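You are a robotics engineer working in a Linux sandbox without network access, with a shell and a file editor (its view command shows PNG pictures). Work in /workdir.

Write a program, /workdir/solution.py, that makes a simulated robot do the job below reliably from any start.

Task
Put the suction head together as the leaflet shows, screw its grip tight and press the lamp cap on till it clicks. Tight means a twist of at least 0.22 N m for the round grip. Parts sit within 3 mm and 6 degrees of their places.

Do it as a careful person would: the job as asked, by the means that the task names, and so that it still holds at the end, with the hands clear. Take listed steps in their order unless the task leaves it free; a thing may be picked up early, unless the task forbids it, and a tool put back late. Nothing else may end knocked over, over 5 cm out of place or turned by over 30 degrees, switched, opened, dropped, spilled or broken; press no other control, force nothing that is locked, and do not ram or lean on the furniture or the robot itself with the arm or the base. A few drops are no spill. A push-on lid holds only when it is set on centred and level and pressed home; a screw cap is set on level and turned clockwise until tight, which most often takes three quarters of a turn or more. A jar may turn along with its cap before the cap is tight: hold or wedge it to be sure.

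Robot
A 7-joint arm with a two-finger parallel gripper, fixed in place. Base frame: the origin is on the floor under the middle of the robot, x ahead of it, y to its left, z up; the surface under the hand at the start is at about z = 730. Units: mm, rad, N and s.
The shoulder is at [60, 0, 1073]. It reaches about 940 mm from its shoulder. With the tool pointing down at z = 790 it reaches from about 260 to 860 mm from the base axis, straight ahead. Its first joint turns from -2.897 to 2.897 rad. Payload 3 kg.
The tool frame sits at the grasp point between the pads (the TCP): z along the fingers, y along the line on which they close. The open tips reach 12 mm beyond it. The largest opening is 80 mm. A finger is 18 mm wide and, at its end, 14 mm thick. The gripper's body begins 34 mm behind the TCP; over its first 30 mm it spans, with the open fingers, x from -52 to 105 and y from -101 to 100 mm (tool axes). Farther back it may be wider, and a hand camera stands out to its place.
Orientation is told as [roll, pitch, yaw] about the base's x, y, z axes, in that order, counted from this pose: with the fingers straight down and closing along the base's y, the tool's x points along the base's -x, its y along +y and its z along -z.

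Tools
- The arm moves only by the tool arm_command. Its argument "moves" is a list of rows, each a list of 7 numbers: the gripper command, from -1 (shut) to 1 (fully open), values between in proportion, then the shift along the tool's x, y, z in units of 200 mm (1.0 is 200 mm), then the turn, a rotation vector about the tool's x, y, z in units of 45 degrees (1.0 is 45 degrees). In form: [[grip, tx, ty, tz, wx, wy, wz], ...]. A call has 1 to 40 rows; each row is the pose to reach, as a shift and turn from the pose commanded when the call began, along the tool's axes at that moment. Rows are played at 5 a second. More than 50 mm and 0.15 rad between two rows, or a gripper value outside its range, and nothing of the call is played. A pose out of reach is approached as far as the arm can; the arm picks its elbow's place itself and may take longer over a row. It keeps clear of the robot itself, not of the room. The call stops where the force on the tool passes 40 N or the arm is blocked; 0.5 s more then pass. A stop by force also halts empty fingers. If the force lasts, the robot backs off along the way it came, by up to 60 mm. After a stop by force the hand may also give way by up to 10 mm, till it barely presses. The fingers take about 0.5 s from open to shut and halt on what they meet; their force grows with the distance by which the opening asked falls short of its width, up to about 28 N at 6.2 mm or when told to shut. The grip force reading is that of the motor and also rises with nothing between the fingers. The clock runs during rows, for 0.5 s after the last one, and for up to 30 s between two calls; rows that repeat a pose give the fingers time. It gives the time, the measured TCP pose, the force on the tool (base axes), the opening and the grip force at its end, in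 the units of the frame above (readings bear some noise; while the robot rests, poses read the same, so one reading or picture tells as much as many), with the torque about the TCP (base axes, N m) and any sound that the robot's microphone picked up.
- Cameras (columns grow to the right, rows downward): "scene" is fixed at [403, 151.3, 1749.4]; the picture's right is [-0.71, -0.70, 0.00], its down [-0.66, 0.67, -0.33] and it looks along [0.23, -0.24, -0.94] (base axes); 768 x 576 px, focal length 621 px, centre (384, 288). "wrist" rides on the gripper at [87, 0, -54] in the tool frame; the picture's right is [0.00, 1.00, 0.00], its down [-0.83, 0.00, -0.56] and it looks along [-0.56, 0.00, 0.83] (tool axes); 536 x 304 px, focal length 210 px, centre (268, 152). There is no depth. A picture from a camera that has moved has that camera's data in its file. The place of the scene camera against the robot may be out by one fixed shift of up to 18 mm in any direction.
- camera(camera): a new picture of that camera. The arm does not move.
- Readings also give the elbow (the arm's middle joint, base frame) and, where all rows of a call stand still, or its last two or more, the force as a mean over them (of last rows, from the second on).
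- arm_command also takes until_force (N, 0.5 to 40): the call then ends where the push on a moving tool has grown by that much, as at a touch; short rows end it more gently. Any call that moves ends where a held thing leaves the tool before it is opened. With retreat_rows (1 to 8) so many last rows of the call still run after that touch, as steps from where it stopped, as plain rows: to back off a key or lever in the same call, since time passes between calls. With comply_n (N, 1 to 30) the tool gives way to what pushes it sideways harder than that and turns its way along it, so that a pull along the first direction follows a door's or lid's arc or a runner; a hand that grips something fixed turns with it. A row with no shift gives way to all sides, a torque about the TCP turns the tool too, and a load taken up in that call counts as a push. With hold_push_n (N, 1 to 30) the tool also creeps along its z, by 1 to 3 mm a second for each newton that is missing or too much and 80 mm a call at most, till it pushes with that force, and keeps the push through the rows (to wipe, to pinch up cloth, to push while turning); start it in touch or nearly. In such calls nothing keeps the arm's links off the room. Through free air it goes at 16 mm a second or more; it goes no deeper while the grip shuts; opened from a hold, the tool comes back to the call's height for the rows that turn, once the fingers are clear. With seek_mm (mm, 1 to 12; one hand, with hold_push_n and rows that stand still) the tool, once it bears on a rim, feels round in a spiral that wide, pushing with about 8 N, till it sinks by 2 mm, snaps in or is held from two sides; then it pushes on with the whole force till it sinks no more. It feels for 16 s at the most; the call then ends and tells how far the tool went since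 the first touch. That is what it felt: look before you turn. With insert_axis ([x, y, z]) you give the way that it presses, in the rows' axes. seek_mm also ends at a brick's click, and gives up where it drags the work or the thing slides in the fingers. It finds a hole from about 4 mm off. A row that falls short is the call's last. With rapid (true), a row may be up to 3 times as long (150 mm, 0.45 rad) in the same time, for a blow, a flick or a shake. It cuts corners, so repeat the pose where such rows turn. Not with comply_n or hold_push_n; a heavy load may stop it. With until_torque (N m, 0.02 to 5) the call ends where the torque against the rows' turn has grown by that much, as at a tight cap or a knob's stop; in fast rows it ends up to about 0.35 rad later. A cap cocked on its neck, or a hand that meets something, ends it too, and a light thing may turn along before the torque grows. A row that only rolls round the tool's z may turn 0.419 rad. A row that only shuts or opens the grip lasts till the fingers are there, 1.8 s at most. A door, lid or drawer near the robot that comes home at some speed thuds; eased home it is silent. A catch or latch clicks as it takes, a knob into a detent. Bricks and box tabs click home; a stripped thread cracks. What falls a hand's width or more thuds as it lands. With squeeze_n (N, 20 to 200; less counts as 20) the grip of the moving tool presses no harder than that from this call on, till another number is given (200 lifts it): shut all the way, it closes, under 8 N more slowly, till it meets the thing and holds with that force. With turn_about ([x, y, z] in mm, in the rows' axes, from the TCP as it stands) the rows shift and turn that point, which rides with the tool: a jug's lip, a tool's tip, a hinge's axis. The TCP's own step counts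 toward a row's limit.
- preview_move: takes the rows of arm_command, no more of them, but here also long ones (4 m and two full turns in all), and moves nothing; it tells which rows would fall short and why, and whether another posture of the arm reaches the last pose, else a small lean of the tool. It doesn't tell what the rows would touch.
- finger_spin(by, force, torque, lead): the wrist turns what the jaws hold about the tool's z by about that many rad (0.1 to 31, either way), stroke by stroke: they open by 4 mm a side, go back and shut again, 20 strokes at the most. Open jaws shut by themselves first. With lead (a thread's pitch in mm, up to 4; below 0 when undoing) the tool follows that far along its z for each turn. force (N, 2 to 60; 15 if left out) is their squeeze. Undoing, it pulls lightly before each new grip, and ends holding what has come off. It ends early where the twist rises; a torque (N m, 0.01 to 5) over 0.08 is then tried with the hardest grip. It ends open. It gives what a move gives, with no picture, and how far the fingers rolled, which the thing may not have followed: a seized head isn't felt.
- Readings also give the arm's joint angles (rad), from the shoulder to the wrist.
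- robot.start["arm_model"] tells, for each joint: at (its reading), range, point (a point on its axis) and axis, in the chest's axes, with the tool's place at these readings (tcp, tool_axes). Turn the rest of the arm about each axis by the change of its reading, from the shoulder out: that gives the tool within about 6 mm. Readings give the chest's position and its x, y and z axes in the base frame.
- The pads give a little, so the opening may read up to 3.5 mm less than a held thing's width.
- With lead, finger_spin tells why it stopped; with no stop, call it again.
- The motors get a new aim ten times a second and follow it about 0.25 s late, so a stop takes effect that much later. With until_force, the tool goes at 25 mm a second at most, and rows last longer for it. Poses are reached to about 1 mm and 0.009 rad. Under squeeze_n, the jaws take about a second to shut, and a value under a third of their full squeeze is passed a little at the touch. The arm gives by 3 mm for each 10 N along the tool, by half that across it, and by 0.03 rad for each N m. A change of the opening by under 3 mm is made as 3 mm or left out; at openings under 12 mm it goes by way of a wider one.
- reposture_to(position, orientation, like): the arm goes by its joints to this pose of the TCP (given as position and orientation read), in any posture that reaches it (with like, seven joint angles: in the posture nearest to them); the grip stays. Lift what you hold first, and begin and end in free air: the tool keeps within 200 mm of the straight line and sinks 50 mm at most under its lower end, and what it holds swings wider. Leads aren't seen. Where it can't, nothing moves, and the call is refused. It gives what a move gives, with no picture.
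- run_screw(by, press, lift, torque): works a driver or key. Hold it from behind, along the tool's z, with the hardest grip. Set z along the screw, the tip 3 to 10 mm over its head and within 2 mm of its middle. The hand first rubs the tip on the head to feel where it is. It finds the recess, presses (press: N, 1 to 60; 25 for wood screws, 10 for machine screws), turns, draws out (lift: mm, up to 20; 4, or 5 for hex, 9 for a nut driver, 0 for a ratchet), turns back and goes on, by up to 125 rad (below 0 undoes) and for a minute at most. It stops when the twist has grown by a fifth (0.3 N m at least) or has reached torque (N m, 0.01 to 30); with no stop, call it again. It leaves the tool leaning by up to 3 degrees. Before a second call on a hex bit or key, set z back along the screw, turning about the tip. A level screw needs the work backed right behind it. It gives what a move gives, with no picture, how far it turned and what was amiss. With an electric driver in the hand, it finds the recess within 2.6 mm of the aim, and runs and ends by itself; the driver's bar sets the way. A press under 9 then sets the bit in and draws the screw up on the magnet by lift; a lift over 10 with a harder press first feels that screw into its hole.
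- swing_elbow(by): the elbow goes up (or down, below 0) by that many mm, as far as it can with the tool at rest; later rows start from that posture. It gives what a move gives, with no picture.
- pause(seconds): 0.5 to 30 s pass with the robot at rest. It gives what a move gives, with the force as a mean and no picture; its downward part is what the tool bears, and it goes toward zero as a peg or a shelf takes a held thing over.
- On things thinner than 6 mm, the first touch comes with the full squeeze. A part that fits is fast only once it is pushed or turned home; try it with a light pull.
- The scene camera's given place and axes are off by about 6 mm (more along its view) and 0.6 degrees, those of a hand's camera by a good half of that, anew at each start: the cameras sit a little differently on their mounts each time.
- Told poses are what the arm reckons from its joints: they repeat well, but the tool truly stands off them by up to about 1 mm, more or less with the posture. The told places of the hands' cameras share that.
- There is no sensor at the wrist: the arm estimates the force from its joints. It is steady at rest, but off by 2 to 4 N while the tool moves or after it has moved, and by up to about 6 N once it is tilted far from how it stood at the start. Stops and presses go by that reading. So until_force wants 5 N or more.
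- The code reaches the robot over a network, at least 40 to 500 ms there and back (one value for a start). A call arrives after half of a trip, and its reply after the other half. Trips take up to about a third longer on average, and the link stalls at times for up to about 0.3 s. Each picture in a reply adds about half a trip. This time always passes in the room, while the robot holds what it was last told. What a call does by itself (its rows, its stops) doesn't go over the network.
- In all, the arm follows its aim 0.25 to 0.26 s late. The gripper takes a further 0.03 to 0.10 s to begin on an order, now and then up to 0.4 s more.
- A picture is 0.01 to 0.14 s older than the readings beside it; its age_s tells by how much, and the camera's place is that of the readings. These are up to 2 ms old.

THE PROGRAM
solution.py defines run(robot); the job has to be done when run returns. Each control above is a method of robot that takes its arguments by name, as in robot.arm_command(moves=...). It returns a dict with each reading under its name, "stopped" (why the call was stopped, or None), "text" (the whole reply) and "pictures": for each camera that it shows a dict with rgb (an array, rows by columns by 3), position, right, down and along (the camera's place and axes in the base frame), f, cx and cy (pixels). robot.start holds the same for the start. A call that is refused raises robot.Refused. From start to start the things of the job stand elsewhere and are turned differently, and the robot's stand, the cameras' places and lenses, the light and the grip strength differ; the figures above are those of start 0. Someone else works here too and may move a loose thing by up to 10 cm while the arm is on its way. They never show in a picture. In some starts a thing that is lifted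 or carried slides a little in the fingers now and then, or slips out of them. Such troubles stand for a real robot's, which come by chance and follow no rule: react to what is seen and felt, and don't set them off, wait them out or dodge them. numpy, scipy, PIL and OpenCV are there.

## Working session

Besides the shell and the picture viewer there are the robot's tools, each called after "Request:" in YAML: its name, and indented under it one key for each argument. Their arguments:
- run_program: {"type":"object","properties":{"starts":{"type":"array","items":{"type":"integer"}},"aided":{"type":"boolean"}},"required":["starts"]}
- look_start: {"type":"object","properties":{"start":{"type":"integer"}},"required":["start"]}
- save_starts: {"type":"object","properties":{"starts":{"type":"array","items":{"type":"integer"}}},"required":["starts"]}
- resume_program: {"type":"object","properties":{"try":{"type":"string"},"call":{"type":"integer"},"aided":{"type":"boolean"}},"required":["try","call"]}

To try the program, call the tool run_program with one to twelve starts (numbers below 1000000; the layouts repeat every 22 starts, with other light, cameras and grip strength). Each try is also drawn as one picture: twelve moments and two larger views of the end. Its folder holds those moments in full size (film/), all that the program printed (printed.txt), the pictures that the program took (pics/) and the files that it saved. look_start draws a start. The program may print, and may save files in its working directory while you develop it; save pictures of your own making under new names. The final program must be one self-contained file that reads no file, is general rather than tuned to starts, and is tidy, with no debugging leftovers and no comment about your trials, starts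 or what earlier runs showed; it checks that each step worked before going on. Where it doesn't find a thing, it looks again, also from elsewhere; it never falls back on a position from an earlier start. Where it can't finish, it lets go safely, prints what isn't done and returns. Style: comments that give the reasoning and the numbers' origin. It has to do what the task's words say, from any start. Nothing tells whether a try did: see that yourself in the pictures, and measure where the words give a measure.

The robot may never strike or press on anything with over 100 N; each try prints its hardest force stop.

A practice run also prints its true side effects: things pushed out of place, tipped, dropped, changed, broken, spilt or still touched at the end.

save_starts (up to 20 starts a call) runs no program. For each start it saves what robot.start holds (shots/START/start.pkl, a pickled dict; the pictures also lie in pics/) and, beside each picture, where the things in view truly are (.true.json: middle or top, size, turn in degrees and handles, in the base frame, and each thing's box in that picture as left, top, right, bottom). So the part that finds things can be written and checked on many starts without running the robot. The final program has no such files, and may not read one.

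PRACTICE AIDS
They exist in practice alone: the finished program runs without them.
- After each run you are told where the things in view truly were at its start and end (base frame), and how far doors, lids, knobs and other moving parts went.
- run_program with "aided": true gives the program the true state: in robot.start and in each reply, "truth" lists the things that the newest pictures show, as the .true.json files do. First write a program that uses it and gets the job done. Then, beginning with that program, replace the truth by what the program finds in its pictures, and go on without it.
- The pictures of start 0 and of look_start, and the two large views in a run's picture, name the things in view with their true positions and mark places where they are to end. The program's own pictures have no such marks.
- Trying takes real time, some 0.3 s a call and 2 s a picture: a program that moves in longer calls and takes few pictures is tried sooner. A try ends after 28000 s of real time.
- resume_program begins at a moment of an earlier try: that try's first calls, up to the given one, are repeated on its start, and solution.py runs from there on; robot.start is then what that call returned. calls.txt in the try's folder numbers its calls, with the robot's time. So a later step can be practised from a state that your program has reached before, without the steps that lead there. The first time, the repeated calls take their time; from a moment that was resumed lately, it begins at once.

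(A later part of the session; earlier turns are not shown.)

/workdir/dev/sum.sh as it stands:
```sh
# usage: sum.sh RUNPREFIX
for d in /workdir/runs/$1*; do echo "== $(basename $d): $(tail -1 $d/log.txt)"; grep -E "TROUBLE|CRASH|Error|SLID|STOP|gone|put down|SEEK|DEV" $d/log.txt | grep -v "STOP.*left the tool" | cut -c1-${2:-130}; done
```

Request:
run_program:
  starts: [110,111,112,113,114,115,116,117,118,119,120,121]

```text
start 110: the program ran to its end; ended at 1264 s after 708 calls; force stops 0; side effects: none; picture: runs/029_start110/film.png
truly, at the start (base frame, mm): dust cup middle [535.0, 56.0, 759.0], turned 57.0 degrees; filter cartridge middle [681.0, 282.0, 765.0], turned 26.0 degrees; motor mount middle [584.0, 136.0, 752.0], turned 156.0 degrees; fan motor middle [812.0, 268.0, 766.0], turned 143.0 degrees; impeller middle [609.0, 329.0, 744.0], turned 69.0 degrees; battery cell middle [560.0, -88.0, 770.0], turned -90.0 degrees; battery cell middle [547.0, -213.0, 770.0], turned 20.0 degrees; battery cell middle [551.0, -363.0, 770.0], turned 33.0 degrees; battery cell middle [584.0, -321.0, 770.0], turned 39.0 degrees; battery cell middle [635.0, -443.0, 770.0], turned -173.0 degrees; contact bar middle [519.0, -265.0, 744.0], turned 176.0 degrees; end panel middle [752.0, 220.0, 780.0], turned -90.0 degrees; end panel middle [752.0, 160.0, 780.0], turned -90.0 degrees; head cover middle [765.0, -70.0, 775.0], turned -90.0 degrees; round grip middle [716.0, -300.0, 764.0], turned -123.0 degrees; lamp cap middle [507.0, -117.0, 744.0], turned 15.0 degrees
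truly, at the end (base frame, mm): end panel middle [640.0, -168.0, 790.0], turned -91.0 degrees; end panel middle [640.0, 68.0, 790.0], turned -90.0 degrees; head cover middle [640.0, -51.0, 799.0], turned -90.0 degrees; round grip middle [640.0, -37.0, 856.0], turned -122.0 degrees; lamp cap middle [640.0, -126.0, 837.0], turned 36.0 degrees; suction head chassis middle [640.0, -50.0, 793.0], turned -90.0 degrees; suction head kit board middle [660.0, -50.0, 742.0], turned -90.0 degrees; suction head leaflet middle [943.0, -120.0, 863.0], turned -90.0 degrees

start 111: the program ran to its end; ended at 1553 s after 829 calls; force stops 0; side effects: none; picture: runs/029_start111/film.png
truly, at the start (base frame, mm): dust cup middle [512.0, 264.0, 759.0], turned -64.0 degrees; filter cartridge middle [670.0, 331.0, 765.0], turned -10.0 degrees; motor mount middle [519.0, 127.0, 752.0], turned -29.0 degrees; fan motor middle [861.0, 249.0, 745.0], turned 89.0 degrees; impeller middle [597.0, 201.0, 744.0], turned -59.0 degrees; battery cell middle [414.0, -317.0, 763.0], turned -71.0 degrees; battery cell middle [548.0, -337.0, 770.0], turned -95.0 degrees; battery cell middle [527.0, -26.0, 770.0], turned 164.0 degrees; battery cell middle [625.0, -336.0, 770.0], turned 162.0 degrees; battery cell middle [526.0, -466.0, 763.0], turned 98.0 degrees; contact bar middle [531.0, -238.0, 744.0], turned -164.0 degrees; end panel middle [752.0, 270.0, 780.0], turned -90.0 degrees; end panel middle [752.0, 210.0, 780.0], turned -90.0 degrees; head cover middle [765.0, -20.0, 775.0], turned -90.0 degrees; round grip middle [759.0, -179.0, 764.0], turned 18.0 degrees; lamp cap middle [582.0, -320.0, 744.0], turned 140.0 degrees
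truly, at the end (base frame, mm): end panel middle [640.0, -118.0, 790.0], turned -90.0 degrees; end panel middle [640.0, 118.0, 790.0], turned -90.0 degrees; head cover middle [640.0, 0.0, 799.0], turned -90.0 degrees; round grip middle [639.0, 13.0, 856.0], turned 4.0 degrees; lamp cap middle [639.0, -75.0, 837.0], turned -178.0 degrees; suction head chassis middle [639.0, 0.0, 793.0], turned -90.0 degrees; suction head kit board middle [660.0, 0.0, 742.0], turned -90.0 degrees; suction head leaflet middle [947.0, -9.0, 863.0], turned -91.0 degrees

start 112: the program ran to its end; ended at 1231 s after 718 calls; force stops 0; side effects: none; picture: runs/029_start112/film.png
truly, at the start (base frame, mm): dust cup middle [607.0, 323.0, 759.0], turned 38.0 degrees; filter cartridge middle [817.0, 214.0, 765.0], turned -94.0 degrees; motor mount middle [523.0, 5.0, 752.0], turned -175.0 degrees; fan motor middle [682.0, 227.0, 766.0], turned -25.0 degrees; impeller middle [524.0, 210.0, 744.0], turned -5.0 degrees; battery cell middle [636.0, -234.0, 770.0], turned -172.0 degrees; battery cell middle [535.0, -181.0, 770.0], turned -45.0 degrees; battery cell middle [587.0, -403.0, 770.0], turned -180.0 degrees; battery cell middle [630.0, -384.0, 770.0], turned 134.0 degrees; battery cell middle [635.0, -455.0, 770.0], turned -2.0 degrees; contact bar middle [551.0, -274.0, 744.0], turned -45.0 degrees; end panel middle [752.0, 220.0, 780.0], turned -90.0 degrees; end panel middle [752.0, 160.0, 780.0], turned -90.0 degrees; head cover middle [795.0, -99.0, 775.0], turned 89.0 degrees; round grip middle [714.0, -240.0, 764.0], turned -10.0 degrees; lamp cap middle [492.0, -188.0, 736.0], turned -170.0 degrees
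truly, at the end (base frame, mm): end panel middle [640.0, -168.0, 790.0], turned -90.0 degrees; end panel middle [639.0, 68.0, 790.0], turned -90.0 degrees; head cover middle [640.0, -49.0, 799.0], turned -90.0 degrees; round grip middle [640.0, -37.0, 856.0], turned 1.0 degrees; lamp cap middle [641.0, -124.0, 837.0], turned -121.0 degrees; suction head chassis middle [640.0, -50.0, 793.0], turned -90.0 degrees; suction head kit board middle [660.0, -50.0, 742.0], turned -90.0 degrees; suction head leaflet middle [945.0, -125.0, 863.0], turned -90.0 degrees

start 113: the program ran to its end; ended at 1324 s after 852 calls; force stops 0; side effects: none; picture: runs/029_start113/film.png
truly, at the start (base frame, mm): dust cup middle [521.0, 239.0, 759.0], turned 149.0 degrees; filter cartridge middle [769.0, 388.0, 765.0], turned -13.0 degrees; motor mount middle [610.0, 446.0, 752.0], turned 176.0 degrees; fan motor middle [683.0, 394.0, 766.0], turned 151.0 degrees; impeller middle [581.0, 358.0, 744.0], turned 12.0 degrees; battery cell middle [467.0, -77.0, 739.0], turned -84.0 degrees; battery cell middle [543.0, -142.0, 770.0], turned 105.0 degrees; battery cell middle [531.0, -247.0, 770.0], turned 100.0 degrees; battery cell middle [586.0, -262.0, 770.0], turned -180.0 degrees; battery cell middle [616.0, -392.0, 763.0], turned -156.0 degrees; contact bar middle [545.0, -185.0, 744.0], turned 175.0 degrees; end panel middle [752.0, 320.0, 780.0], turned -90.0 degrees; end panel middle [752.0, 260.0, 780.0], turned -90.0 degrees; head cover middle [768.0, 102.0, 775.0], turned -99.0 degrees; round grip middle [765.0, -198.0, 764.0], turned 43.0 degrees; lamp cap middle [626.0, -125.0, 744.0], turned -2.0 degrees
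truly, at the end (base frame, mm): end panel middle [640.0, -68.0, 790.0], turned -90.0 degrees; end panel middle [639.0, 168.0, 790.0], turned -90.0 degrees; head cover middle [640.0, 49.0, 799.0], turned -90.0 degrees; round grip middle [639.0, 63.0, 856.0], turned 11.0 degrees; lamp cap middle [640.0, -26.0, 837.0], turned -51.0 degrees; suction head chassis middle [639.0, 50.0, 793.0], turned -90.0 degrees; suction head kit board middle [660.0, 50.0, 742.0], turned -90.0 degrees; suction head leaflet middle [948.0, -19.0, 863.0], turned -91.0 degrees

start 114: the program ran to its end; ended at 1094 s after 722 calls; force stops 0; side effects: none; picture: runs/029_start114/film.png
truly, at the start (base frame, mm): dust cup middle [421.0, 395.0, 759.0], turned 68.0 degrees; filter cartridge middle [345.0, 666.0, 765.0], turned -31.0 degrees; motor mount middle [290.0, 643.0, 752.0], turned -45.0 degrees; fan motor middle [371.0, 718.0, 766.0], turned 79.0 degrees; impeller middle [318.0, 544.0, 744.0], turned 20.0 degrees; battery cell middle [503.0, 261.0, 763.0], turned -53.0 degrees; battery cell middle [725.0, 190.0, 770.0], turned -22.0 degrees; battery cell middle [714.0, 249.0, 770.0], turned -45.0 degrees; battery cell middle [704.0, 107.0, 770.0], turned -71.0 degrees; battery cell middle [814.0, 134.0, 770.0], turned -93.0 degrees; contact bar middle [593.0, 206.0, 744.0], turned -16.0 degrees; end panel middle [447.0, 687.0, 780.0], turned -45.0 degrees; end panel middle [489.0, 645.0, 780.0], turned -45.0 degrees; head cover middle [634.0, 528.0, 775.0], turned -30.0 degrees; round grip middle [781.0, 415.0, 764.0], turned 120.0 degrees; lamp cap middle [653.0, 247.0, 744.0], turned -2.0 degrees
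truly, at the end (base frame, mm): end panel middle [642.0, 333.0, 790.0], turned -45.0 degrees; end panel middle [475.0, 501.0, 790.0], turned -45.0 degrees; head cover middle [558.0, 419.0, 799.0], turned -45.0 degrees; round grip middle [549.0, 426.0, 856.0], turned 116.0 degrees; lamp cap middle [611.0, 365.0, 837.0], turned -9.0 degrees; suction head chassis middle [559.0, 417.0, 793.0], turned -45.0 degrees; suction head kit board middle [573.0, 431.0, 742.0], turned -45.0 degrees; suction head leaflet middle [838.0, 570.0, 863.0], turned -45.0 degrees

start 115: the program ran to its end; ended at 1414 s after 852 calls; force stops 0; side effects: none; picture: runs/029_start115/film.png
truly, at the start (base frame, mm): dust cup middle [335.0, 448.0, 759.0], turned 145.0 degrees; filter cartridge middle [358.0, 680.0, 765.0], turned 8.0 degrees; motor mount middle [223.0, 594.0, 752.0], turned -44.0 degrees; fan motor middle [297.0, 802.0, 766.0], turned 97.0 degrees; impeller middle [176.0, 726.0, 744.0], turned 82.0 degrees; battery cell middle [727.0, 235.0, 770.0], turned -61.0 degrees; battery cell middle [412.0, 376.0, 770.0], turned -165.0 degrees; battery cell middle [537.0, 330.0, 770.0], turned -134.0 degrees; battery cell middle [623.0, 316.0, 770.0], turned 135.0 degrees; battery cell middle [813.0, 157.0, 763.0], turned -49.0 degrees; contact bar middle [589.0, 257.0, 744.0], turned -33.0 degrees; end panel middle [376.0, 758.0, 780.0], turned -45.0 degrees; end panel middle [419.0, 716.0, 780.0], turned -45.0 degrees; head cover middle [590.0, 562.0, 775.0], turned -45.0 degrees; round grip middle [744.0, 437.0, 764.0], turned 118.0 degrees; lamp cap middle [661.0, 281.0, 744.0], turned 79.0 degrees
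truly, at the end (base frame, mm): end panel middle [572.0, 404.0, 790.0], turned -45.0 degrees; end panel middle [405.0, 571.0, 790.0], turned 135.0 degrees; head cover middle [488.0, 488.0, 799.0], turned -45.0 degrees; round grip middle [479.0, 497.0, 856.0], turned 123.0 degrees; lamp cap middle [541.0, 435.0, 837.0], turned 113.0 degrees; suction head chassis middle [488.0, 488.0, 793.0], turned -45.0 degrees; suction head kit board middle [502.0, 502.0, 742.0], turned -45.0 degrees; suction head leaflet middle [752.0, 643.0, 863.0], turned -45.0 degrees

start 116: the program ran to its end; ended at 1346 s after 803 calls; force stops 0; side effects: none; picture: runs/029_start116/film.png
truly, at the start (base frame, mm): dust cup middle [506.0, 20.0, 759.0], turned -171.0 degrees; filter cartridge middle [739.0, 306.0, 765.0], turned -85.0 degrees; motor mount middle [488.0, 156.0, 749.0], turned 43.0 degrees; fan motor middle [647.0, 162.0, 766.0], turned -125.0 degrees; impeller middle [516.0, 253.0, 744.0], turned -166.0 degrees; battery cell middle [589.0, -329.0, 770.0], turned -117.0 degrees; battery cell middle [516.0, -405.0, 770.0], turned -36.0 degrees; battery cell middle [528.0, -58.0, 770.0], turned 72.0 degrees; battery cell middle [458.0, -300.0, 739.0], turned 89.0 degrees; battery cell middle [660.0, -432.0, 770.0], turned -90.0 degrees; contact bar middle [518.0, -243.0, 744.0], turned -54.0 degrees; end panel middle [752.0, 220.0, 780.0], turned -90.0 degrees; end panel middle [752.0, 160.0, 780.0], turned -90.0 degrees; head cover middle [765.0, -70.0, 775.0], turned -90.0 degrees; round grip middle [744.0, -248.0, 764.0], turned -45.0 degrees; lamp cap middle [597.0, -234.0, 744.0], turned 92.0 degrees
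truly, at the end (base frame, mm): end panel middle [639.0, -168.0, 790.0], turned -90.0 degrees; end panel middle [640.0, 68.0, 790.0], turned -90.0 degrees; head cover middle [640.0, -49.0, 799.0], turned -90.0 degrees; round grip middle [640.0, -37.0, 856.0], turned -36.0 degrees; lamp cap middle [640.0, -124.0, 837.0], turned 70.0 degrees; suction head chassis middle [640.0, -50.0, 793.0], turned -90.0 degrees; suction head kit board middle [660.0, -50.0, 742.0], turned -90.0 degrees; suction head leaflet middle [939.0, -134.0, 863.0], turned -91.0 degrees

start 117: the program ran to its end; ended at 1087 s after 707 calls; force stops 0; side effects: none; picture: runs/029_start117/film.png
truly, at the start (base frame, mm): dust cup middle [513.0, 166.0, 759.0], turned 130.0 degrees; filter cartridge middle [839.0, 272.0, 757.0], turned -22.0 degrees; motor mount middle [548.0, 378.0, 752.0], turned -58.0 degrees; fan motor middle [747.0, 356.0, 766.0], turned -34.0 degrees; impeller middle [519.0, 292.0, 744.0], turned -142.0 degrees; battery cell middle [553.0, -85.0, 770.0], turned -45.0 degrees; battery cell middle [536.0, -351.0, 770.0], turned -127.0 degrees; battery cell middle [622.0, -191.0, 770.0], turned -21.0 degrees; battery cell middle [660.0, -334.0, 770.0], turned -90.0 degrees; battery cell middle [550.0, -498.0, 763.0], turned -31.0 degrees; contact bar middle [513.0, -239.0, 744.0], turned 53.0 degrees; end panel middle [752.0, 270.0, 780.0], turned -90.0 degrees; end panel middle [752.0, 210.0, 780.0], turned -90.0 degrees; head cover middle [762.0, 13.0, 775.0], turned 93.0 degrees; round grip middle [765.0, -224.0, 764.0], turned 164.0 degrees; lamp cap middle [556.0, -134.0, 744.0], turned 127.0 degrees
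truly, at the end (base frame, mm): end panel middle [640.0, -118.0, 790.0], turned -90.0 degrees; end panel middle [640.0, 118.0, 790.0], turned -90.0 degrees; head cover middle [640.0, 0.0, 799.0], turned -90.0 degrees; round grip middle [640.0, 13.0, 856.0], turned 160.0 degrees; lamp cap middle [640.0, -75.0, 837.0], turned 163.0 degrees; suction head chassis middle [640.0, 0.0, 793.0], turned -90.0 degrees; suction head kit board middle [660.0, 0.0, 742.0], turned -90.0 degrees; suction head leaflet middle [942.0, -107.0, 863.0], turned -89.0 degrees

start 118: the program ran to its end; ended at 1952 s after 1013 calls; force stops 0; side effects: none; picture: runs/029_start118/film.png
truly, at the start (base frame, mm): dust cup middle [587.0, 223.0, 759.0], turned 39.0 degrees; filter cartridge middle [731.0, 354.0, 765.0], turned -95.0 degrees; motor mount middle [563.0, 365.0, 752.0], turned 114.0 degrees; fan motor middle [783.0, 336.0, 766.0], turned 40.0 degrees; impeller middle [493.0, 242.0, 742.0], turned 1.0 degrees; battery cell middle [551.0, -354.0, 770.0], turned 149.0 degrees; battery cell middle [512.0, -211.0, 770.0], turned 125.0 degrees; battery cell middle [557.0, -276.0, 770.0], turned 175.0 degrees; battery cell middle [597.0, -271.0, 770.0], turned 46.0 degrees; battery cell middle [588.0, -479.0, 763.0], turned 107.0 degrees; contact bar middle [507.0, 4.0, 744.0], turned 73.0 degrees; end panel middle [752.0, 270.0, 780.0], turned -90.0 degrees; end panel middle [752.0, 210.0, 780.0], turned -90.0 degrees; head cover middle [765.0, -20.0, 775.0], turned -90.0 degrees; round grip middle [794.0, -229.0, 764.0], turned -88.0 degrees; lamp cap middle [520.0, -293.0, 744.0], turned 90.0 degrees
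truly, at the end (base frame, mm): end panel middle [640.0, -118.0, 790.0], turned -90.0 degrees; end panel middle [639.0, 119.0, 790.0], turned -90.0 degrees; head cover middle [639.0, 1.0, 799.0], turned -90.0 degrees; round grip middle [639.0, 14.0, 856.0], turned -120.0 degrees; lamp cap middle [639.0, -74.0, 837.0], turned 119.0 degrees; suction head chassis middle [639.0, 1.0, 793.0], turned -90.0 degrees; suction head kit board middle [660.0, 0.0, 742.0], turned -90.0 degrees; suction head leaflet middle [947.0, -58.0, 863.0], turned -90.0 degrees

start 119: the program ran to its end; ended at 1357 s after 818 calls; force stops 0; side effects: none; picture: runs/029_start119/film.png
truly, at the start (base frame, mm): dust cup middle [609.0, 301.0, 759.0], turned 61.0 degrees; filter cartridge middle [840.0, 176.0, 757.0], turned 27.0 degrees; motor mount middle [525.0, 158.0, 752.0], turned 25.0 degrees; fan motor middle [814.0, 268.0, 766.0], turned 129.0 degrees; impeller middle [515.0, 311.0, 744.0], turned -80.0 degrees; battery cell middle [636.0, -323.0, 770.0], turned 178.0 degrees; battery cell middle [509.0, -123.0, 770.0], turned -128.0 degrees; battery cell middle [518.0, -329.0, 770.0], turned 128.0 degrees; battery cell middle [556.0, -332.0, 770.0], turned -120.0 degrees; battery cell middle [542.0, -547.0, 763.0], turned 50.0 degrees; contact bar middle [565.0, -411.0, 744.0], turned -51.0 degrees; end panel middle [752.0, 220.0, 780.0], turned -90.0 degrees; end panel middle [752.0, 160.0, 780.0], turned -90.0 degrees; head cover middle [765.0, -70.0, 775.0], turned -90.0 degrees; round grip middle [778.0, -288.0, 764.0], turned 105.0 degrees; lamp cap middle [525.0, -276.0, 744.0], turned -139.0 degrees
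truly, at the end (base frame, mm): end panel middle [640.0, -167.0, 790.0], turned -90.0 degrees; end panel middle [640.0, 68.0, 790.0], turned -90.0 degrees; head cover middle [640.0, -49.0, 799.0], turned -90.0 degrees; round grip middle [640.0, -37.0, 856.0], turned 111.0 degrees; lamp cap middle [640.0, -124.0, 837.0], turned -112.0 degrees; suction head chassis middle [640.0, -50.0, 793.0], turned -90.0 degrees; suction head kit board middle [660.0, -50.0, 742.0], turned -90.0 degrees; suction head leaflet middle [935.0, -173.0, 863.0], turned -89.0 degrees

start 120: the program ran to its end; ended at 1378 s after 875 calls; force stops 0; side effects: none; picture: runs/029_start120/film.png
truly, at the start (base frame, mm): dust cup middle [596.0, 346.0, 759.0], turned 23.0 degrees; filter cartridge middle [620.0, 241.0, 765.0], turned 75.0 degrees; motor mount middle [548.0, 283.0, 752.0], turned 17.0 degrees; fan motor middle [768.0, 295.0, 766.0], turned -135.0 degrees; impeller middle [497.0, 106.0, 744.0], turned -119.0 degrees; battery cell middle [547.0, -414.0, 770.0], turned 124.0 degrees; battery cell middle [533.0, -189.0, 770.0], turned 61.0 degrees; battery cell middle [543.0, -68.0, 770.0], turned 132.0 degrees; battery cell middle [501.0, -320.0, 770.0], turned 152.0 degrees; battery cell middle [633.0, -479.0, 763.0], turned 41.0 degrees; contact bar middle [595.0, -290.0, 744.0], turned -90.0 degrees; end panel middle [752.0, 220.0, 780.0], turned -90.0 degrees; end panel middle [752.0, 160.0, 780.0], turned -90.0 degrees; head cover middle [765.0, -70.0, 775.0], turned -90.0 degrees; round grip middle [754.0, -246.0, 764.0], turned 139.0 degrees; lamp cap middle [555.0, -255.0, 744.0], turned 95.0 degrees
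truly, at the end (base frame, mm): end panel middle [640.0, -168.0, 790.0], turned -90.0 degrees; end panel middle [640.0, 68.0, 790.0], turned -90.0 degrees; head cover middle [640.0, -49.0, 799.0], turned -90.0 degrees; round grip middle [640.0, -37.0, 856.0], turned 134.0 degrees; lamp cap middle [641.0, -124.0, 837.0], turned 119.0 degrees; suction head chassis middle [640.0, -50.0, 793.0], turned -90.0 degrees; suction head kit board middle [660.0, -50.0, 742.0], turned -90.0 degrees; suction head leaflet middle [946.0, -64.0, 863.0], turned -90.0 degrees

start 121: the program ran to its end; ended at 1711 s after 973 calls; force stops 0; side effects: none; picture: runs/029_start121/film.png
truly, at the start (base frame, mm): dust cup middle [537.0, 238.0, 759.0], turned 133.0 degrees; filter cartridge middle [769.0, 397.0, 765.0], turned -133.0 degrees; motor mount middle [513.0, 359.0, 752.0], turned -127.0 degrees; fan motor middle [870.0, 330.0, 745.0], turned 96.0 degrees; impeller middle [590.0, 356.0, 744.0], turned 32.0 degrees; battery cell middle [600.0, -211.0, 770.0], turned 160.0 degrees; battery cell middle [531.0, -15.0, 770.0], turned -85.0 degrees; battery cell middle [569.0, -246.0, 770.0], turned -73.0 degrees; battery cell middle [501.0, -252.0, 770.0], turned -163.0 degrees; battery cell middle [669.0, -433.0, 763.0], turned -117.0 degrees; contact bar middle [543.0, -151.0, 744.0], turned -156.0 degrees; end panel middle [752.0, 320.0, 780.0], turned -90.0 degrees; end panel middle [752.0, 260.0, 780.0], turned -90.0 degrees; head cover middle [765.0, 30.0, 775.0], turned -90.0 degrees; round grip middle [710.0, -141.0, 764.0], turned -152.0 degrees; lamp cap middle [618.0, -247.0, 744.0], turned -68.0 degrees
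truly, at the end (base frame, mm): end panel middle [639.0, 168.0, 790.0], turned -90.0 degrees; end panel middle [640.0, -68.0, 790.0], turned -90.0 degrees; head cover middle [640.0, 50.0, 799.0], turned -90.0 degrees; round grip middle [639.0, 63.0, 856.0], turned -136.0 degrees; lamp cap middle [640.0, -25.0, 837.0], turned -45.0 degrees; suction head chassis middle [639.0, 50.0, 793.0], turned -90.0 degrees; suction head kit board middle [660.0, 50.0, 742.0], turned -90.0 degrees; suction head leaflet middle [937.0, -35.0, 863.0], turned -90.0 degrees
```

```bash
cd /workdir; sh dev/sum.sh 029 | cut -c1-170; for r in runs/029_*; do echo == $r $(grep -c "heard snap\|heard.*click" $r/log.txt) $(grep "twist" $r/log.txt | tail -1); grep "shoved\|drag" $r/log.txt | cut -c1-140; done
```

```text
== 029_start110: 1264 END real 1965.66 todo 0
962   held [0.26,0.03,-0.01]r[-0.0,-0.0,0.0] 0.41 slid [-2.92,0.0,0.14]r[-0.0,-2.5,-0.0] 0.69 0.25 SLID
1237   lowered left -0.79 off [-0.67,0.27] [0.6,-0.5,2.9] SEEK
== 029_start111: 1553 END real 2204.29 todo 0
289  put down motor@[580.1,300.2,752.5]/90 yaw 60.00 tilt 15.06
373  put down motor@[580.1,300.2,767.6]/10 yaw 120.00 tilt 49.85
435 TROUBLE motor stopped in row 4: the held thing left the tool; the commanded pose is 
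1258   lowered left -0.20 off [1.86,-0.11] [0.0,-0.4,-1.0] SEEK
1524   lowered left -0.24 off [-0.36,0.07] [0.9,0.8,-0.3] SEEK
== 029_start112: 1231 END real 1927.49 todo 0
351   held [-0.15,-0.03,-0.0]r[0.0,-0.0,0.0] 0.16 slid [-0.14,0.0,3.43]r[-0.0,-0.3,0.0] 0.84 0.27 SLID
864   held [0.53,-0.02,0.01]r[0.0,0.1,0.0] 0.38 slid [2.22,0.0,5.7]r[0.0,1.9,-0.0] 0.82 0.09 SLID
== 029_start113: 1324 END real 2113.55 todo 0
622  put down cell@[599.8,310.4,746.2]/90 yaw 90.00 tilt 15.14
724  put down cell@[579.7,390.4,769.9]/0 yaw 120.00 tilt 45.14
978   held [0.05,-0.01,-0.0]r[0.0,-0.0,-0.0] 0.29 slid [-3.63,-0.0,0.34]r[0.0,-3.3,0.0] 0.65 0.15 SLID
1026 TROUBLE grip stopped in row 4: the held thing left the tool; the commanded pose is 
1284   held [-0.13,-0.0,-0.01]r[-0.0,-0.0,0.0] 0.32 slid [-1.45,0.0,0.14]r[-0.0,1.8,0.0] 0.63 0.06 SLID
== 029_start114: 1094 END real 1825.04 todo 0
740   lowered left -0.31 off [-0.73,0.92] [-0.2,-1.0,1.0] SEEK
== 029_start115: 1414 END real 2057.87 todo 0
334   held [0.42,0.04,0.02]r[-0.0,-0.0,-0.0] 0.56 slid [-0.63,0.0,0.96]r[0.0,-0.5,-0.0] 0.71 -0.02 SLID
828 TROUBLE panel stopped in row 4: the held thing left the tool; the commanded pose is 
1033   held [0.06,0.02,0.0]r[0.0,-0.0,0.0] 0.20 slid [-0.21,0.0,3.78]r[-0.0,-0.1,0.0] 0.71 -0.04 SLID
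1093 TROUBLE grip stopped in row 5: the held thing left the tool; the commanded pose is 
== 029_start116: 1346 END real 2124.57 todo 0
705  put down cell@[600.1,210.5,747.1]/90 yaw 90.00 tilt 7.25
802  put down cell@[600.1,210.5,770.8]/0 yaw 210.00 tilt 45.09
== 029_start117: 1086 END real 1859.36 todo 0
819   held [0.02,0.04,-0.02]r[-0.0,0.0,0.0] 0.32 slid [-4.01,0.0,0.43]r[-0.0,-2.9,0.0] 0.62 0.05 SLID
1048   held [-0.51,0.0,-0.03]r[-0.0,-0.0,-0.0] 0.37 slid [0.69,0.0,-1.74]r[-0.0,-1.8,-0.0] 0.64 0.07 SLID
== 029_start118: 1952 END real 2543.83 todo 0
678   gone cap@[520.6,-293.1,744.7]/0 0.06
770 TROUBLE cell stopped in row 4: the held thing left the tool; the commanded pose is 
867 TROUBLE cell stopped in row 4: the held thing left the tool; the commanded pose is 
972 TROUBLE cell stopped in row 20: the held thing left the tool; the commanded pose is
1101  put down cell@[600.5,259.6,747.5]/90 yaw 90.00 tilt 0.01
1208  put down cell@[600.5,259.6,771.1]/0 yaw 90.00 tilt 37.40
1468   held [0.47,-0.01,0.02]r[0.0,0.0,0.0] 0.48 slid [0.83,0.0,4.95]r[-0.0,0.6,-0.0] 0.86 0.08 SLID
1567   lowered left 2.11 off [-1.78,-0.36] [1.5,0.2,2.3] SEEK
1607 TROUBLE grip stopped in row 4: the held thing left the tool; the commanded pose is 
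1923   lowered left -0.51 off [-0.08,-0.08] [-0.7,0.0,2.6] SEEK
== 029_start119: 1357 END real 2019.62 todo 0
160   held [0.11,-0.0,0.0]r[-0.0,-0.0,-0.0] 0.26 slid [0.09,0.0,2.69]r[0.0,0.5,-0.0] 0.84 0.08 SLID
205 TROUBLE cup stopped in row 5: the held thing left the tool; the commanded pose is 
529 TROUBLE cell stopped in row 5: the held thing left the tool; the commanded pose is 
== 029_start120: 1378 END real 2194.19 todo 0
666 TROUBLE cell stopped in row 4: the held thing left the tool; the commanded pose is 
763  put down cell@[600.5,210.2,747.2]/90 yaw 90.00 tilt 0.21
860  put down cell@[600.5,210.2,770.9]/0 yaw 210.00 tilt 45.19
1355   lowered left -0.67 off [-0.84,0.54] [1.1,1.8,-1.3] SEEK
== 029_start121: 1711 END real 2623.34 todo 0
290  put down panel@[579.7,269.5,780.4]/0 yaw 60.00 tilt 0.15
337  put down motor@[679.5,389.7,752.5]/90 yaw 120.00 tilt 30.15
434 TROUBLE motor stopped in row 7: the held thing left the tool; the commanded pose is 
533 TROUBLE motor the hand touched something on its way down to the motor
647  put down filter@[560.5,-310.5,765.4]/0 yaw 30.00 tilt 14.88
716  put down motor@[679.5,389.7,767.5]/10 yaw 90.00 tilt 34.79
869   lowered left 4.81 off [1.94,-0.05] [4.5,3.1,6.2] SEEK
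875   held [0.52,-0.04,0.01]r[0.0,0.0,-0.0] 0.37 slid [-2.02,-0.0,3.54]r[0.0,-2.1,0.0] 0.73 0.28 SLID
1686   lowered left -0.25 off [-1.04,-0.13] [1.9,-0.7,-0.3] SEEK
== runs/029_start110 1 1164 twist 0.33
== runs/029_start111 1 1454 twist 0.34
== runs/029_start112 1 1141 twist 0.43
== runs/029_start113 1 1240 twist 0.44
== runs/029_start114 1 1022 twist 0.32
== runs/029_start115 1 1330 twist 0.33
== runs/029_start116 1 1270 twist 0.39
== runs/029_start117 1 1015 twist 0.45
953   shoved [-1.4,0.21,-0.28]r[-0.0,0.0,-0.0] 0.57 0.72
== runs/029_start118 1 1852 twist 0.43
== runs/029_start119 1 1277 twist 0.38
== runs/029_start120 1 1304 twist 0.35
== runs/029_start121 1 1620 twist 0.57
```

```bash
cd /workdir; cat src/25_colours.py src/35_models.py src/60_plan.py
```

```text
# ----------------------------------------------------------------------------------------------
# Colours. Pictures are first scaled so that the board reads BOARD_RGB, which takes out the
# camera's cast. A colour is then one or more spans of ln(G/R), ln(B/G) and ln(brightness).
# ----------------------------------------------------------------------------------------------

BOARD_RGB = np.array([62.0, 84.0, 90.0])
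ANY = (-9, 9)
NEUTRAL = (-0.09, 0.14), (-0.15, 0.1)
COLOURS = dict(
    white=[(*NEUTRAL, (3.7, 9))],
    grey=[(*NEUTRAL, (3.8, 9))],
    dark=[(*NEUTRAL, (0, 4.35))],
    ribs=[(*NEUTRAL, (0, 4.7))],
    metal=[(*NEUTRAL, ANY)],
    red=[((-9, -0.42), (-0.28, 0.2), ANY)],
    blue=[((0.25, 9), (0.19, 9), ANY)],
    yellow=[((-0.26, 0.1), (-9, -0.52), ANY)],
    orange=[((-0.8, -0.28), (-9, -0.5), ANY)],
    # Glossy parts also mirror the wood under them, and they go pale in the lamp's glare.
    green=[((0.53, 9), (-9, -0.1), ANY), ((0.1, 9), (-9, -0.31), ANY), ((0.1, 9), (-9, -0.06), (4.7, 9))],
    copper=[((-0.8, -0.32), (-0.8, -0.2), ANY), ((-0.8, -0.1), (-0.9, -0.4), (5.0, 9))],
    board=[((0.16, 0.42), (-0.06, 0.18), ANY)],
    table=[((-0.3, -0.08), (-0.46, -0.2), ANY), ((0.3, 0.55), (-0.34, -0.14), ANY)])    # wood, mat
COLOUR = {name: index for index, name in enumerate(COLOURS)}
GREYS = slice(0, 5)
SOFTNESS = 0.05, 0.05, 0.2                      # about twice the grain of each measure


def colour_scores(image):
    """For each colour and pixel: from 1, well inside the colour's spans, to -1, well outside."""
    image = np.maximum(image, 0) + 5            # the 5 calms the grain of dark pixels
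    logs = np.log(image)
    measures = logs[..., 1] - logs[..., 0], logs[..., 2] - logs[..., 1], np.log(image.mean(-1))

    def depth_in(spans):
        return np.min([np.minimum(m - low, high - m) / soft
                       for m, (low, high), soft in zip(measures, spans, SOFTNESS)], 0)

    scores = np.array([np.max([depth_in(spans) for spans in choices], 0)
                       for choices in COLOURS.values()], np.float32).clip(-1, 1)
    scores[COLOUR['metal']] = scores[COLOUR['metal']].clip(-0.3, 1)     # it mirrors anything
    return scores


# ----------------------------------------------------------------------------------------------
# The kit, measured in the hand camera's pictures
# ----------------------------------------------------------------------------------------------

TABLE_Z, BOARD_Z = 730.0, 738.0

# The chassis: x runs from the cup's end to the cells' end, z counts from the board.
DECK, LEDGE, POST_TOP = 32.0, 24.0, 110.0
CUP_X, MOUNT_X, POST_X, PANEL_X = -87.0, -41.0, -12.8, 118.0
CELL_XS = [8.0 + 21.0 * k for k in range(5)]
PEG_X = 75.0

SHAPES = dict(
    chassis=Shape(
        Box((-145, 145), (-55, 55), (0, 7), 'dark'),
        Box((-126, 126), (-33, 33), (7, LEDGE), 'grey'),
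        Box((-112, 112), (-25, 25), (LEDGE, DECK), 'grey'),
        Rod(4, DECK, POST_TOP, 'metal', x=POST_X),
        Rod(21.4, DECK, DECK, 'dark', x=CUP_X), Rod(19.4, DECK, DECK, 'dark', x=MOUNT_X),
        *[Rod(9.3, DECK, DECK, 'dark', x=x) for x in CELL_XS],
        *[Box((s * 113.7, s * 122.4), (-29.5, 29.5), (LEDGE, LEDGE), 'dark') for s in (1, -1)]),
    cover=Shape(
        Box((-112.4, 112.4), (-29, 29), (0, 67.8), 'grey'), Rod(5.1, 67.8, 67.8, 'dark', x=POST_X),
        Rod(4, 67.8, 72.5, 'grey', x=PEG_X), Rod(2.7, 75, 75, 'grey', x=PEG_X),
        *[Box((x - 100, x - 97), (-16, 16), (67.8, 67.8), 'dark') for x in range(0, 41, 8)]),
    panel=Shape(Plate((-3.7, 3.7), (-29, 29), (0, 85), 'orange')),
    cup=Shape(Rod(21, 0, 42, 'blue'), Rod(18, 42, 42, 'blue')),
    mount=Shape(Rod(19, 0, 28, 'red'), Rod(15.5, 28, 28, 'red')),
    impeller=Shape(Rod(20, 0, 13.2, 'yellow'), *[Rod(r, 13.2, 13.2, 'yellow') for r in (3.6, 18.2)]),
    bar=Shape(Box((-56, 56), (-13.3, 13.3), (0, 13), 'dark'), Box((-53, 53), (-10.3, 10.3), (0, 0), 'dark'),
              Box((-48.5, 48.5), (-4.2, 4.2), (13, 13), 'copper')),
    cell=Shape(Rod(9, 0, 63.6, 'green'), Rod(3.9, 63.6, 65.2, 'grey')),
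    cap=Shape(Rod(7.9, 0, 12.8, 'green'), Rod(4.5, 0, 0, 'green')),
    grip=Shape(Rod(20.6, 0, 6.8, 'orange'), Rod(18.1, 6.8, 47.2, 'ribs'), Rod(18.1, 47.2, 52.2, 'grey')),
    filter=Shape(Rod(16.6, 0, 6.4, 'dark'), Rod(16.5, 6.4, 44.5, 'white'), Rod(17.3, 44.5, 55, 'dark')),
    motor=Shape(Rod(14.9, 0, 38, 'metal', top='grey'), Rod(2.9, 38, 55, 'metal')))


# The loose parts, in the order in which they are looked for (large and plain ones first): how
# many there are, and the colours that give each away.
KIT = dict(cover=(1, 'grey'), panel=(2, 'orange'), cup=(1, 'blue'), mount=(1, 'red'),
           impeller=(1, 'yellow'), bar=(1, 'copper dark'), cell=(5, 'green'), cap=(1, 'green'),
           grip=(1, 'orange'), filter=(1, 'white'), motor=(1, 'grey'))

# What is fixed on and round the board, in the frame that the chassis has at the start.
BOARD_MIDDLE, BOARD_HALF = np.array([0.0, 20.0]), np.array([420.0, 160.0])
WORK_LOW, WORK_HIGH = np.array([-600.0, -410.0]), np.array([750.0, 330.0])     # the table
FIXTURES = dict(
    rack=(Shape(Box((-112, 112), (-15, 15), (0, 16), 'white')), pose([286, 20, 0])),
    stand=(Shape(Box((-41, 41), (-36, 36), (0, 14), 'white')), pose([-240, 112.5, 0])),
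    label=(Shape(Box((-56, 56), (-12, 12), (-1, 0), 'white')), pose([0, -128, 0])),
    cloth=(Shape(Box((-60, 60), (-135, 135), (-8, 25), 'blue')), pose([626, 106, 0])))
PANEL_SLOTS = [(-270, 112.5, 0), (-210, 112.5, 0)]                             # in the stand
# Where the hand camera is aimed to search the table, and its turn in degrees: first the board, then
# the near edge, to which a part can roll, then the board again from other sides.
TOURS = [[(-330, -110, 0), (-330, 110, 0), (0, 110, 0), (330, 110, 0), (330, -130, 0), (0, -160, 0)],
         [(-450, -290, 0), (-120, -290, 0), (220, -290, 0), (540, -260, -20)],
         [(400, 0, -60), (200, 140, -30), (-240, 200, 30), (-380, 0, 60), (-180, -200, 50), (200, -220, -50)],
         [(130, 0, 90), (300, 100, 90), (0, 40, 180), (-300, 100, -70), (-130, 0, -90)]]
# The leaflet leans back by 30 degrees on a wedge, of which only the foot and the side walls matter.
# It stands at the board's far edge, and its place along that edge has to be found.
LEAFLET_Y = 210.0
LEAFLET = Shape(Box((-211, 211), (0, 305), (-0.5, 0), 'white')), pose([0, 0, 5], about(0, rad(60)))
WEDGE = Shape(Box((-211, 211), (0, 190), (0, 3), 'grey'),
              *[Box((x - 1, x + 1), (y, 155), (1.73 * (y - 40), 1.73 * y), 'grey')
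                for x in (-210, 210) for y in (40, 80, 120)])

# Where the jaws may take a part: the width that they meet, and the span of a line that the pads
# bear on, with the axes of the closing and of that line, and a point on it. A part is fitted from
# its first hold; the others serve to move it out of a tight spot or to turn it over.
Hold = collections.namedtuple('Hold', 'width span axes through', defaults=['yz', (0, 0, 0)])
HOLDS = dict(
    cup=[Hold(42, (2, 42))],
    mount=[Hold(38, (2, 28))],
    motor=[Hold(30, (2, 38)), Hold(55, (-3, 3), 'zx', (0, 0, 27.5))],
    filter=[Hold(35, (44.5, 55)), Hold(33, (2, 34)), Hold(55, (-12, 12), 'zx', (0, 0, 27.5))],
    impeller=[Hold(40, (0, 13))],
    cell=[Hold(18, (2, 63.5)), Hold(65, (-4, 4), 'zx', (0, 0, 32.6))],
    grip=[Hold(36, (8, 52)), Hold(52, (-14, 14), 'zx', (0, 0, 26.1))],
    cap=[Hold(16, (0, 13)), Hold(13, (-7, 7), 'zx', (0, 0, 6.4))],
    panel=[Hold(58, (2, 80)), Hold(8, (45, 80), 'xz')],
    # These two are hollow underneath, so from top to bottom they are pinched over a side wall.
    bar=[Hold(27, (0, 13)), Hold(27, (-56, 56), 'yx', (0, 0, 6.5)),
         *[Hold(13, (-56, 56), 'zx', (0, y, 6.5)) for y in (-10, 10)]],
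    cover=[Hold(58, (40, 68)), *[Hold(58, (-112, 112), 'yx', (0, 0, z)) for z in (10, 58)],
           *[Hold(68, (-112, 112), 'zx', (0, y, 34)) for y in (-25, 25)]])

# The leaflet's steps: the part, its place along the chassis, the heights of its foot when it is
# home and when it first meets its seat (felt by lowering it), and the part that it goes into,
# if that is not the chassis.
Step = collections.namedtuple('Step', 'kind x home mouth host', defaults=[None])
STEPS = [Step('mount', MOUNT_X, 13.5, DECK), Step('cup', CUP_X, 13.5, DECK),
         Step('motor', MOUNT_X, 17, 42, 'mount'), Step('filter', CUP_X, 17, 56, 'cup'),
         Step('impeller', MOUNT_X, 56, 73, 'motor'),
         *[Step('cell', x, 13.7, DECK) for x in CELL_XS], Step('bar', CELL_XS[2], 73.2, 79),
         Step('panel', -PANEL_X, 10, LEDGE), Step('panel', PANEL_X, 10, LEDGE),
         Step('cover', 0, 24.3, 95), Step('grip', POST_X, 92, POST_TOP),
         Step('cap', PEG_X, 92, 99, 'cover')]
# The part that, once it is on, keeps an earlier one from coming out.
SHUT_IN_BY = dict(mount='motor', cup='filter', motor='impeller', filter='cover', impeller='cover',
                  cell='bar', bar='cover', panel='cover', cover='grip')
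THREAD, PITCH = 4.8, 1.25                       # the grip rests this far up on its M8 thread
TIGHT = 0.22                                    # N m, from the task

# The hand in the tool frame: its palm widens in steps toward the wrist; beside it are a plug's
# box and, on a stalk, the camera, which sits at EYE and looks along GAZE.
PALM = Shape(
    *[Box((-x, x), (-102, 102), zs, 'white')
      for x, zs in ((19.5, (-34, -44)), (22, (-44, -54)), (27, (-54, -88)), (33, (-88, -107)))],
    Rod(48, -260, -107, 'white'), Box((-52, -20), (-18, 18), (-44, -80), 'dark'),
    Box((66, 105), (-22, 22), (-34, -76), 'dark'), Box((52, 75), (-15, 15), (-56, -85), 'dark'),
    Box((25, 52), (-15, 15), (-72, -98), 'dark'))
# The wrist and forearm in the frame of wrist_pose. They come low when the hand leans outward.
WRIST = Shape(Rod(57, -56, 130, 'white'), Box((-265, 0), (-57, 57), (-56, 130), 'white'))
EYE, GAZE = np.array([87.0, 0.0, -54.0]), unit(np.array([-0.562, 0.0, 0.827]))
CAMERA = pose(EYE, np.stack([[0, 1, 0], np.cross(GAZE, [0, 1, 0]), GAZE], 1))
PAD_HALF, PAD_BACK, PAD_TIP = 9.0, -5.0, 12.0


@functools.lru_cache
def hand(opening):
    return Shape(*fingers(opening).solids, *PALM.solids)


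@functools.lru_cache
def fingers(opening):
    """Both cranked fingers in the tool frame: pad, two steps of the crank, and root."""
    steps = [(PAD_HALF, 0, 14, PAD_BACK, PAD_TIP), (10, 7, 21, -13, -5),
             (11, 12, 28, -24, -13), (12, 4, 28, -36, -24)]
    return Shape(*[Box((-x, x), (s * (opening / 2 + y0), s * (opening / 2 + y1)), (z0, z1), 'dark')
                   for x, y0, y1, z0, z1 in steps for s in (1, -1)])


# ----------------------------------------------------------------------------------------------
# Planning: where the hand can take a part and set it down without touching anything else
# ----------------------------------------------------------------------------------------------

Grasp = collections.namedtuple('Grasp', 'cost in_part width')     # the tool's pose in the part's frame
ELBOW_ROOM = 280.0                              # things this near a part may be in the arm's way
RELEASE = 9.0                                   # the jaws open by this much to let go


class Room:
    """Everything that is in the hand's way."""

    def __init__(self, bench, things):
        self.bench = bench
        points = np.vstack([bench.rim, *[apply(thing.frame, thing.shape.crust) for thing in things]])
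        self.points = points[np.argsort(points[:, 2])]
        self.heights = self.points[:, 2].copy()

    def gap(self, tool, opening):
        """The least distance from the hand to a thing, up to 15; above the board 1 mm counts as 5."""
        shape = hand(round(opening))
        corners = apply(tool, shape.corners)
        corner = corners[corners[:, 2] < BOARD_Z + 5]
        floors = np.where(self.bench.beyond_board(corner) < 2, 0, TABLE_Z - BOARD_Z)
        gap = min(15, 5 * (corner[:, 2] - floors - self.bench.frame[2, 3]).min(initial=3))
        # The points are sorted by height, and those well under the hand need no test.
        local = apply(inverse(tool), self.points[np.searchsorted(self.heights, corners[:, 2].min() - 15):])
        x, y, z = local.T.copy()
        for solids in shape.solids[:8], shape.solids[8:12], shape.solids[12:]:      # fingers, palm, the rest
            x0, y0, z0 = np.min([s.low for s in solids], 0) - gap
            x1, y1, z1 = np.max([s.high for s in solids], 0) + gap
            near = local[(x > x0) & (x < x1) & (y > y0) & (y < y1) & (z > z0) & (z < z1)]
            if len(near) and gap > 0:
                gap = min(gap, *(solid.distance(near).min() for solid in solids))
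        if gap > 0 and tool[2, 2] > -0.95:      # an upright hand holds the wrist high
            wrist = Thing(WRIST, wrist_pose(tool))
            high = self.points[np.searchsorted(self.heights, wrist.bottom - 25):]
            # The elbow's place is only roughly known, and so is the wrist's: 10 mm allow for that.
            gap = min(gap, wrist.distance(high).min(initial=wrist.bottom - BOARD_Z) - 10)
        return gap


def in_the_way(tool, width, things):
    """Those of the things that come too near the wrist, or the hand as it opens round that width."""
    limbs = (Thing(hand(min(width + RELEASE, Arm.FULL)), tool), 4), (Thing(WRIST, wrist_pose(tool)), 14)
    crusts = [apply(thing.frame, thing.shape.crust) for thing in things]
    return [thing for thing, crust in zip(things, crusts)
            if any(limb.distance(crust).min() < least for limb, least in limbs)]


def awkwardness(tool):
    """A cost for the hand's attitude: upright, with the joints far from their limits, is best."""
    tip, yaw = split_turn(tool)
    twist = abs(yaw - azimuth(tool[:3, 3]) - rad(30))
    return 3 * norm(tip) + 8 * abs(tool[2, 1]) + 0.3 * twist + 15 * max(0, strain(tool) - 0.8)


@functools.lru_cache(maxsize=None)
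def ways_to_hold(hold, pitch):
    """A list of (cost, place on the hold's line, where on the pad that place lies)."""
    low, high = hold.span
    line, out = np.arange(low, high, 0.5), []
    best = high - 7 if hold.axes[1] == 'z' else 0           # the top of a part, or else its middle
    if abs(np.sin(pitch)) < 0.45:                           # the line runs along the fingers
        spots = [(x, 0, 0) for x in (0, -5, 5)]
    else:
        spots = [(0, 0, z) for z in (0, 4, 7, 9, 10.5, 13, 15, 16.5)]
    for spot, place in itertools.product(spots, np.arange(high + 4.5, low - 5, -max(2, (high - low) / 30))):
        x, z = spot[0] + (line - place) * np.sin(pitch), spot[2] - (line - place) * np.cos(pitch)
        touch = 0.5 * ((np.abs(x) < PAD_HALF) & (z > PAD_BACK) & (z < PAD_TIP)).sum()
        if touch >= 5:                                      # a shorter line of touch lets it swivel
            out.append((50 / touch + abs(best - place) / 15 + abs(spot[0]), place, spot))
    return out


def grasps(part):
    """Yields the grasps of a part as it stands or lies, with the hand at most 52 degrees off upright."""
    up = part.frame[2, :3]
    # Any turn will do for a round part; the first has the jaws level.
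    turns = np.arctan2(up[1], up[0]) + rad(np.arange(0, 360, 15)) if part.shape.round else (0, np.pi)
    for hold, turn, pitch in itertools.product(HOLDS[part.kind], turns, rad(np.arange(-180, 180, 7.5))):
        y, z = (np.eye(3)['xyz'.index(name)] for name in hold.axes)
        axes = np.stack([cross(y, z), y, z], 1)
        axes = about(2, turn) @ axes if part.shape.round else axes @ about(2, turn)
        tool = axes @ tool_turn(0, pitch)
        if up @ tool[:, 2] < -np.cos(rad(53)) and abs(up @ tool[:, 1]) < np.sin(rad(26)):
            extra = 3 * angle_between(tool[:, 2], -UP) + 4 * (hold is not HOLDS[part.kind][0])
            highest = max(end * up @ axes[:, 2] for end in hold.span)
            for cost, place, spot in ways_to_hold(hold, pitch):
                if place * up @ axes[:, 2] > highest - 22:  # farther down, the palm is only more in the way
                    tcp = hold.through + place * axes[:, 2] - tool @ spot
                    yield Grasp(cost + extra, pose(tcp, tool), hold.width)


def spins(kind):
    """The turns about its own axis that leave a part as good as it was."""
    count = 24 if SHAPES[kind].round else 1 if kind == 'cover' else 2
    return [pose(turn=about(2, 2 * np.pi * k / count)) for k in range(count)]


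def set_downs(kind, place, in_part, width, room):
    """The clear poses of the tool that put a held part at a place, as (cost, tool), best first.

    A gap of 1.4 mm will do here, as the part is lined up by pictures first.
    """
    tools = [tool for tool in (place @ spin @ in_part for spin in spins(kind)) if within_reach(tool)]
    gaps = [room.gap(tool, width + RELEASE) for tool in tools]
    rated = [(awkwardness(tool) + 4 / gap, tool) for tool, gap in zip(tools, gaps) if gap > 1.4]
    return sorted(rated, key=lambda item: item[0])


def turns_to_go(shape, up):
    """How often a part with this direction up has to be turned over till it stands upright.

    The hand can turn it by a quarter at a time, and only about the line of closing. So a bar that
    lies on its side has to be stood on its end first, just as one that is upside down.
    """
    return 2 if abs(up[1]) > 0.7 and not shape.round else round(angle_between(up, UP) / rad(90))


def tipping_angle(shape, up):
    """How far a shape that rests with this direction up can be leaned, any way, and still fall back."""
    corners = (shape.corners - shape.middle) @ rotation(swing(up, UP)).T
    height = -corners[:, 2].min()
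    foot = corners[corners[:, 2] < 3 - height]
    return np.arctan2(min((foot @ about(2, rad(turn))[0]).max() for turn in range(0, 360, 45)), height)


@functools.lru_cache(maxsize=None)
def landing(shape, up):
    """For a part let go with this direction up: its turns to go and its share of the tipping angle."""
    up = unit(np.array(up))
    rest = shape.resting_up(up)
    return turns_to_go(shape, rest), angle_between(up, rest) / max(tipping_angle(shape, rest), 1e-6)


def rest_tilts(held):
    """The hand's tilts at which a held part can be left on the board, as (turns to go, cost, tilt).

    A part that is let go leaning by about half its tipping angle falls back on its foot, which
    spares the hand a tilt that would bring its camera down on the board.
    """
    # A panel tips at 5 degrees, so the steps are counted from where the part's sides are plumb.
    side = min(held.frame[:3, :3].T, key=lambda axis: abs(axis[1]))
    tilts = rad(np.arange(-50, 50, 2.5) + np.degrees(np.arctan2(side[0], -side[2])) % 2.5)
    ups = np.stack([np.sin(tilts), 0 * tilts, -np.cos(tilts)], 1)       # in the tool frame
    part, tips, palm = ((corners @ ups.T).min(0) for corners in
                        (apply(held.frame, held.shape.corners), fingers(0).corners, PALM.corners))
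    clear = (tips > part + 0.9) & (palm > part + 5)
    landings = [landing(held.shape, tuple(up)) for up in (ups[clear] @ held.frame[:3, :3]).round(2).tolist()]
    return sorted((turns, 8 * share + 3 * abs(tilt), tilt)
                  for (turns, share), tilt in zip(landings, tilts[clear]) if share < 0.55)


def free_spots(room, shunned):
    """Places on the board, the most open first and those near the shunned parts last.

    About 520 mm from the shoulder's axis, the hand can take most attitudes.
    """
    grid = [[u, v, 0] for u in range(-380, 381, 20) for v in range(-100, 141, 20)]
    spots = apply(room.bench.frame, grid)
    clearances = cKDTree(room.points[:, :2]).query(spots[:, :2])[0]
    costs = np.abs(norm((spots - SHOULDER)[:, :2], axis=1) - 520) / 6 - np.minimum(clearances, 110)
    costs += sum(100 * (norm(spots - part.middle, axis=1) < ELBOW_ROOM) for part in shunned)
    out = []
    for n in np.argsort(costs):
        if clearances[n] > 35 and all(norm(spots[n] - other) > 70 for other in out):
            out.append(spots[n])
    return out


def best_grasps(part, room, onward):
    """Yields (grasp, opening) for clear grasps in reach, best first.

    onward gives the cost of setting the part down from a grasp, or None if that can't be done.
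    Costs only grow as the slower tests are made, so a heap gives the best one early.
    """
    own = Room(room.bench, [part])
    heap = [(grasp.cost, n, 0, grasp, 0) for n, grasp in enumerate(grasps(part))]
    heapq.heapify(heap)
    while heap:
        cost, n, tests, grasp, opening = heapq.heappop(heap)
        tool, extra = part.frame @ grasp.in_part, None
        if tests == 0:
            extra = awkwardness(tool) if within_reach(tool) else None
        elif tests == 1:
            extra = onward(grasp)
        elif tests == 2:
            for spare in (18, 9):               # a narrow opening fits between close neighbours
                opening = min(grasp.width + spare, Arm.FULL)
                gap = min(room.gap(tool, opening), 3 * own.gap(tool, opening))
                if gap > 0.5 + spare / 6:
                    extra = 12 / gap - 12 / 15 + (18 - spare) / 18
                    break
        else:
            yield grasp, opening
        if extra is not None:
            heapq.heappush(heap, (cost + extra, n, tests + 1, grasp, opening))


def drags(part, room):
    """Yields first and last poses of the shut tips to draw a part into the open, best first.

    The part must not come nearer to anything on the way, and should end in easy reach.
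    """
    points, normals, _, _ = part.shape.skin(6)
    points = apply(part.frame, points[normals @ part.frame[2, :3] > 0.8])
    points = points[np.argsort(norm(points - part.middle, axis=1))[::len(points) // 5 + 1]]
    flat, options = cKDTree(room.points[room.heights > part.bottom + 20, :2]), []
    for way, length in itertools.product(rad(np.arange(0, 360, 20)), (30, 60)):
        shift = length * about(2, way)[:, 0]
        gaps = [part.at(shifted(part.frame, k * shift + 2 * UP)).distance(room.points).min()
                for k in np.arange(0, 1.1, 0.1)]
        end = part.middle + shift
        if min(gaps) > min(gaps[0], 3) - 0.5 and gaps[-1] > 3:
            far = max(norm((end - SHOULDER)[:2]) - 650, 0)
            options.append((far - min(flat.query(end[:2])[0], 130), shift))
    for (_, shift), point in itertools.product(sorted(options, key=lambda option: option[0]), points):
        tools = [pose(turn=tool_turn(rad(yaw), rad(tilt)))
                 for yaw in range(0, 360, 15) for tilt in (0, -20, -40)]
        # The lowest edge of the tips bears on the point.
        tools = [shifted(tool, point - apply(tool, [PAD_HALF * np.sign(-tool[2, 0].round(2)), 0, PAD_TIP]))
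                 for tool in tools]
        for tool in sorted(tools, key=awkwardness):
            path = [shifted(tool, k * shift) for k in (0, 0.33, 0.67, 1)]
            if all(within_reach(stop) and room.gap(stop, 0) > 3 for stop in path):
                yield path[0], path[-1]
```

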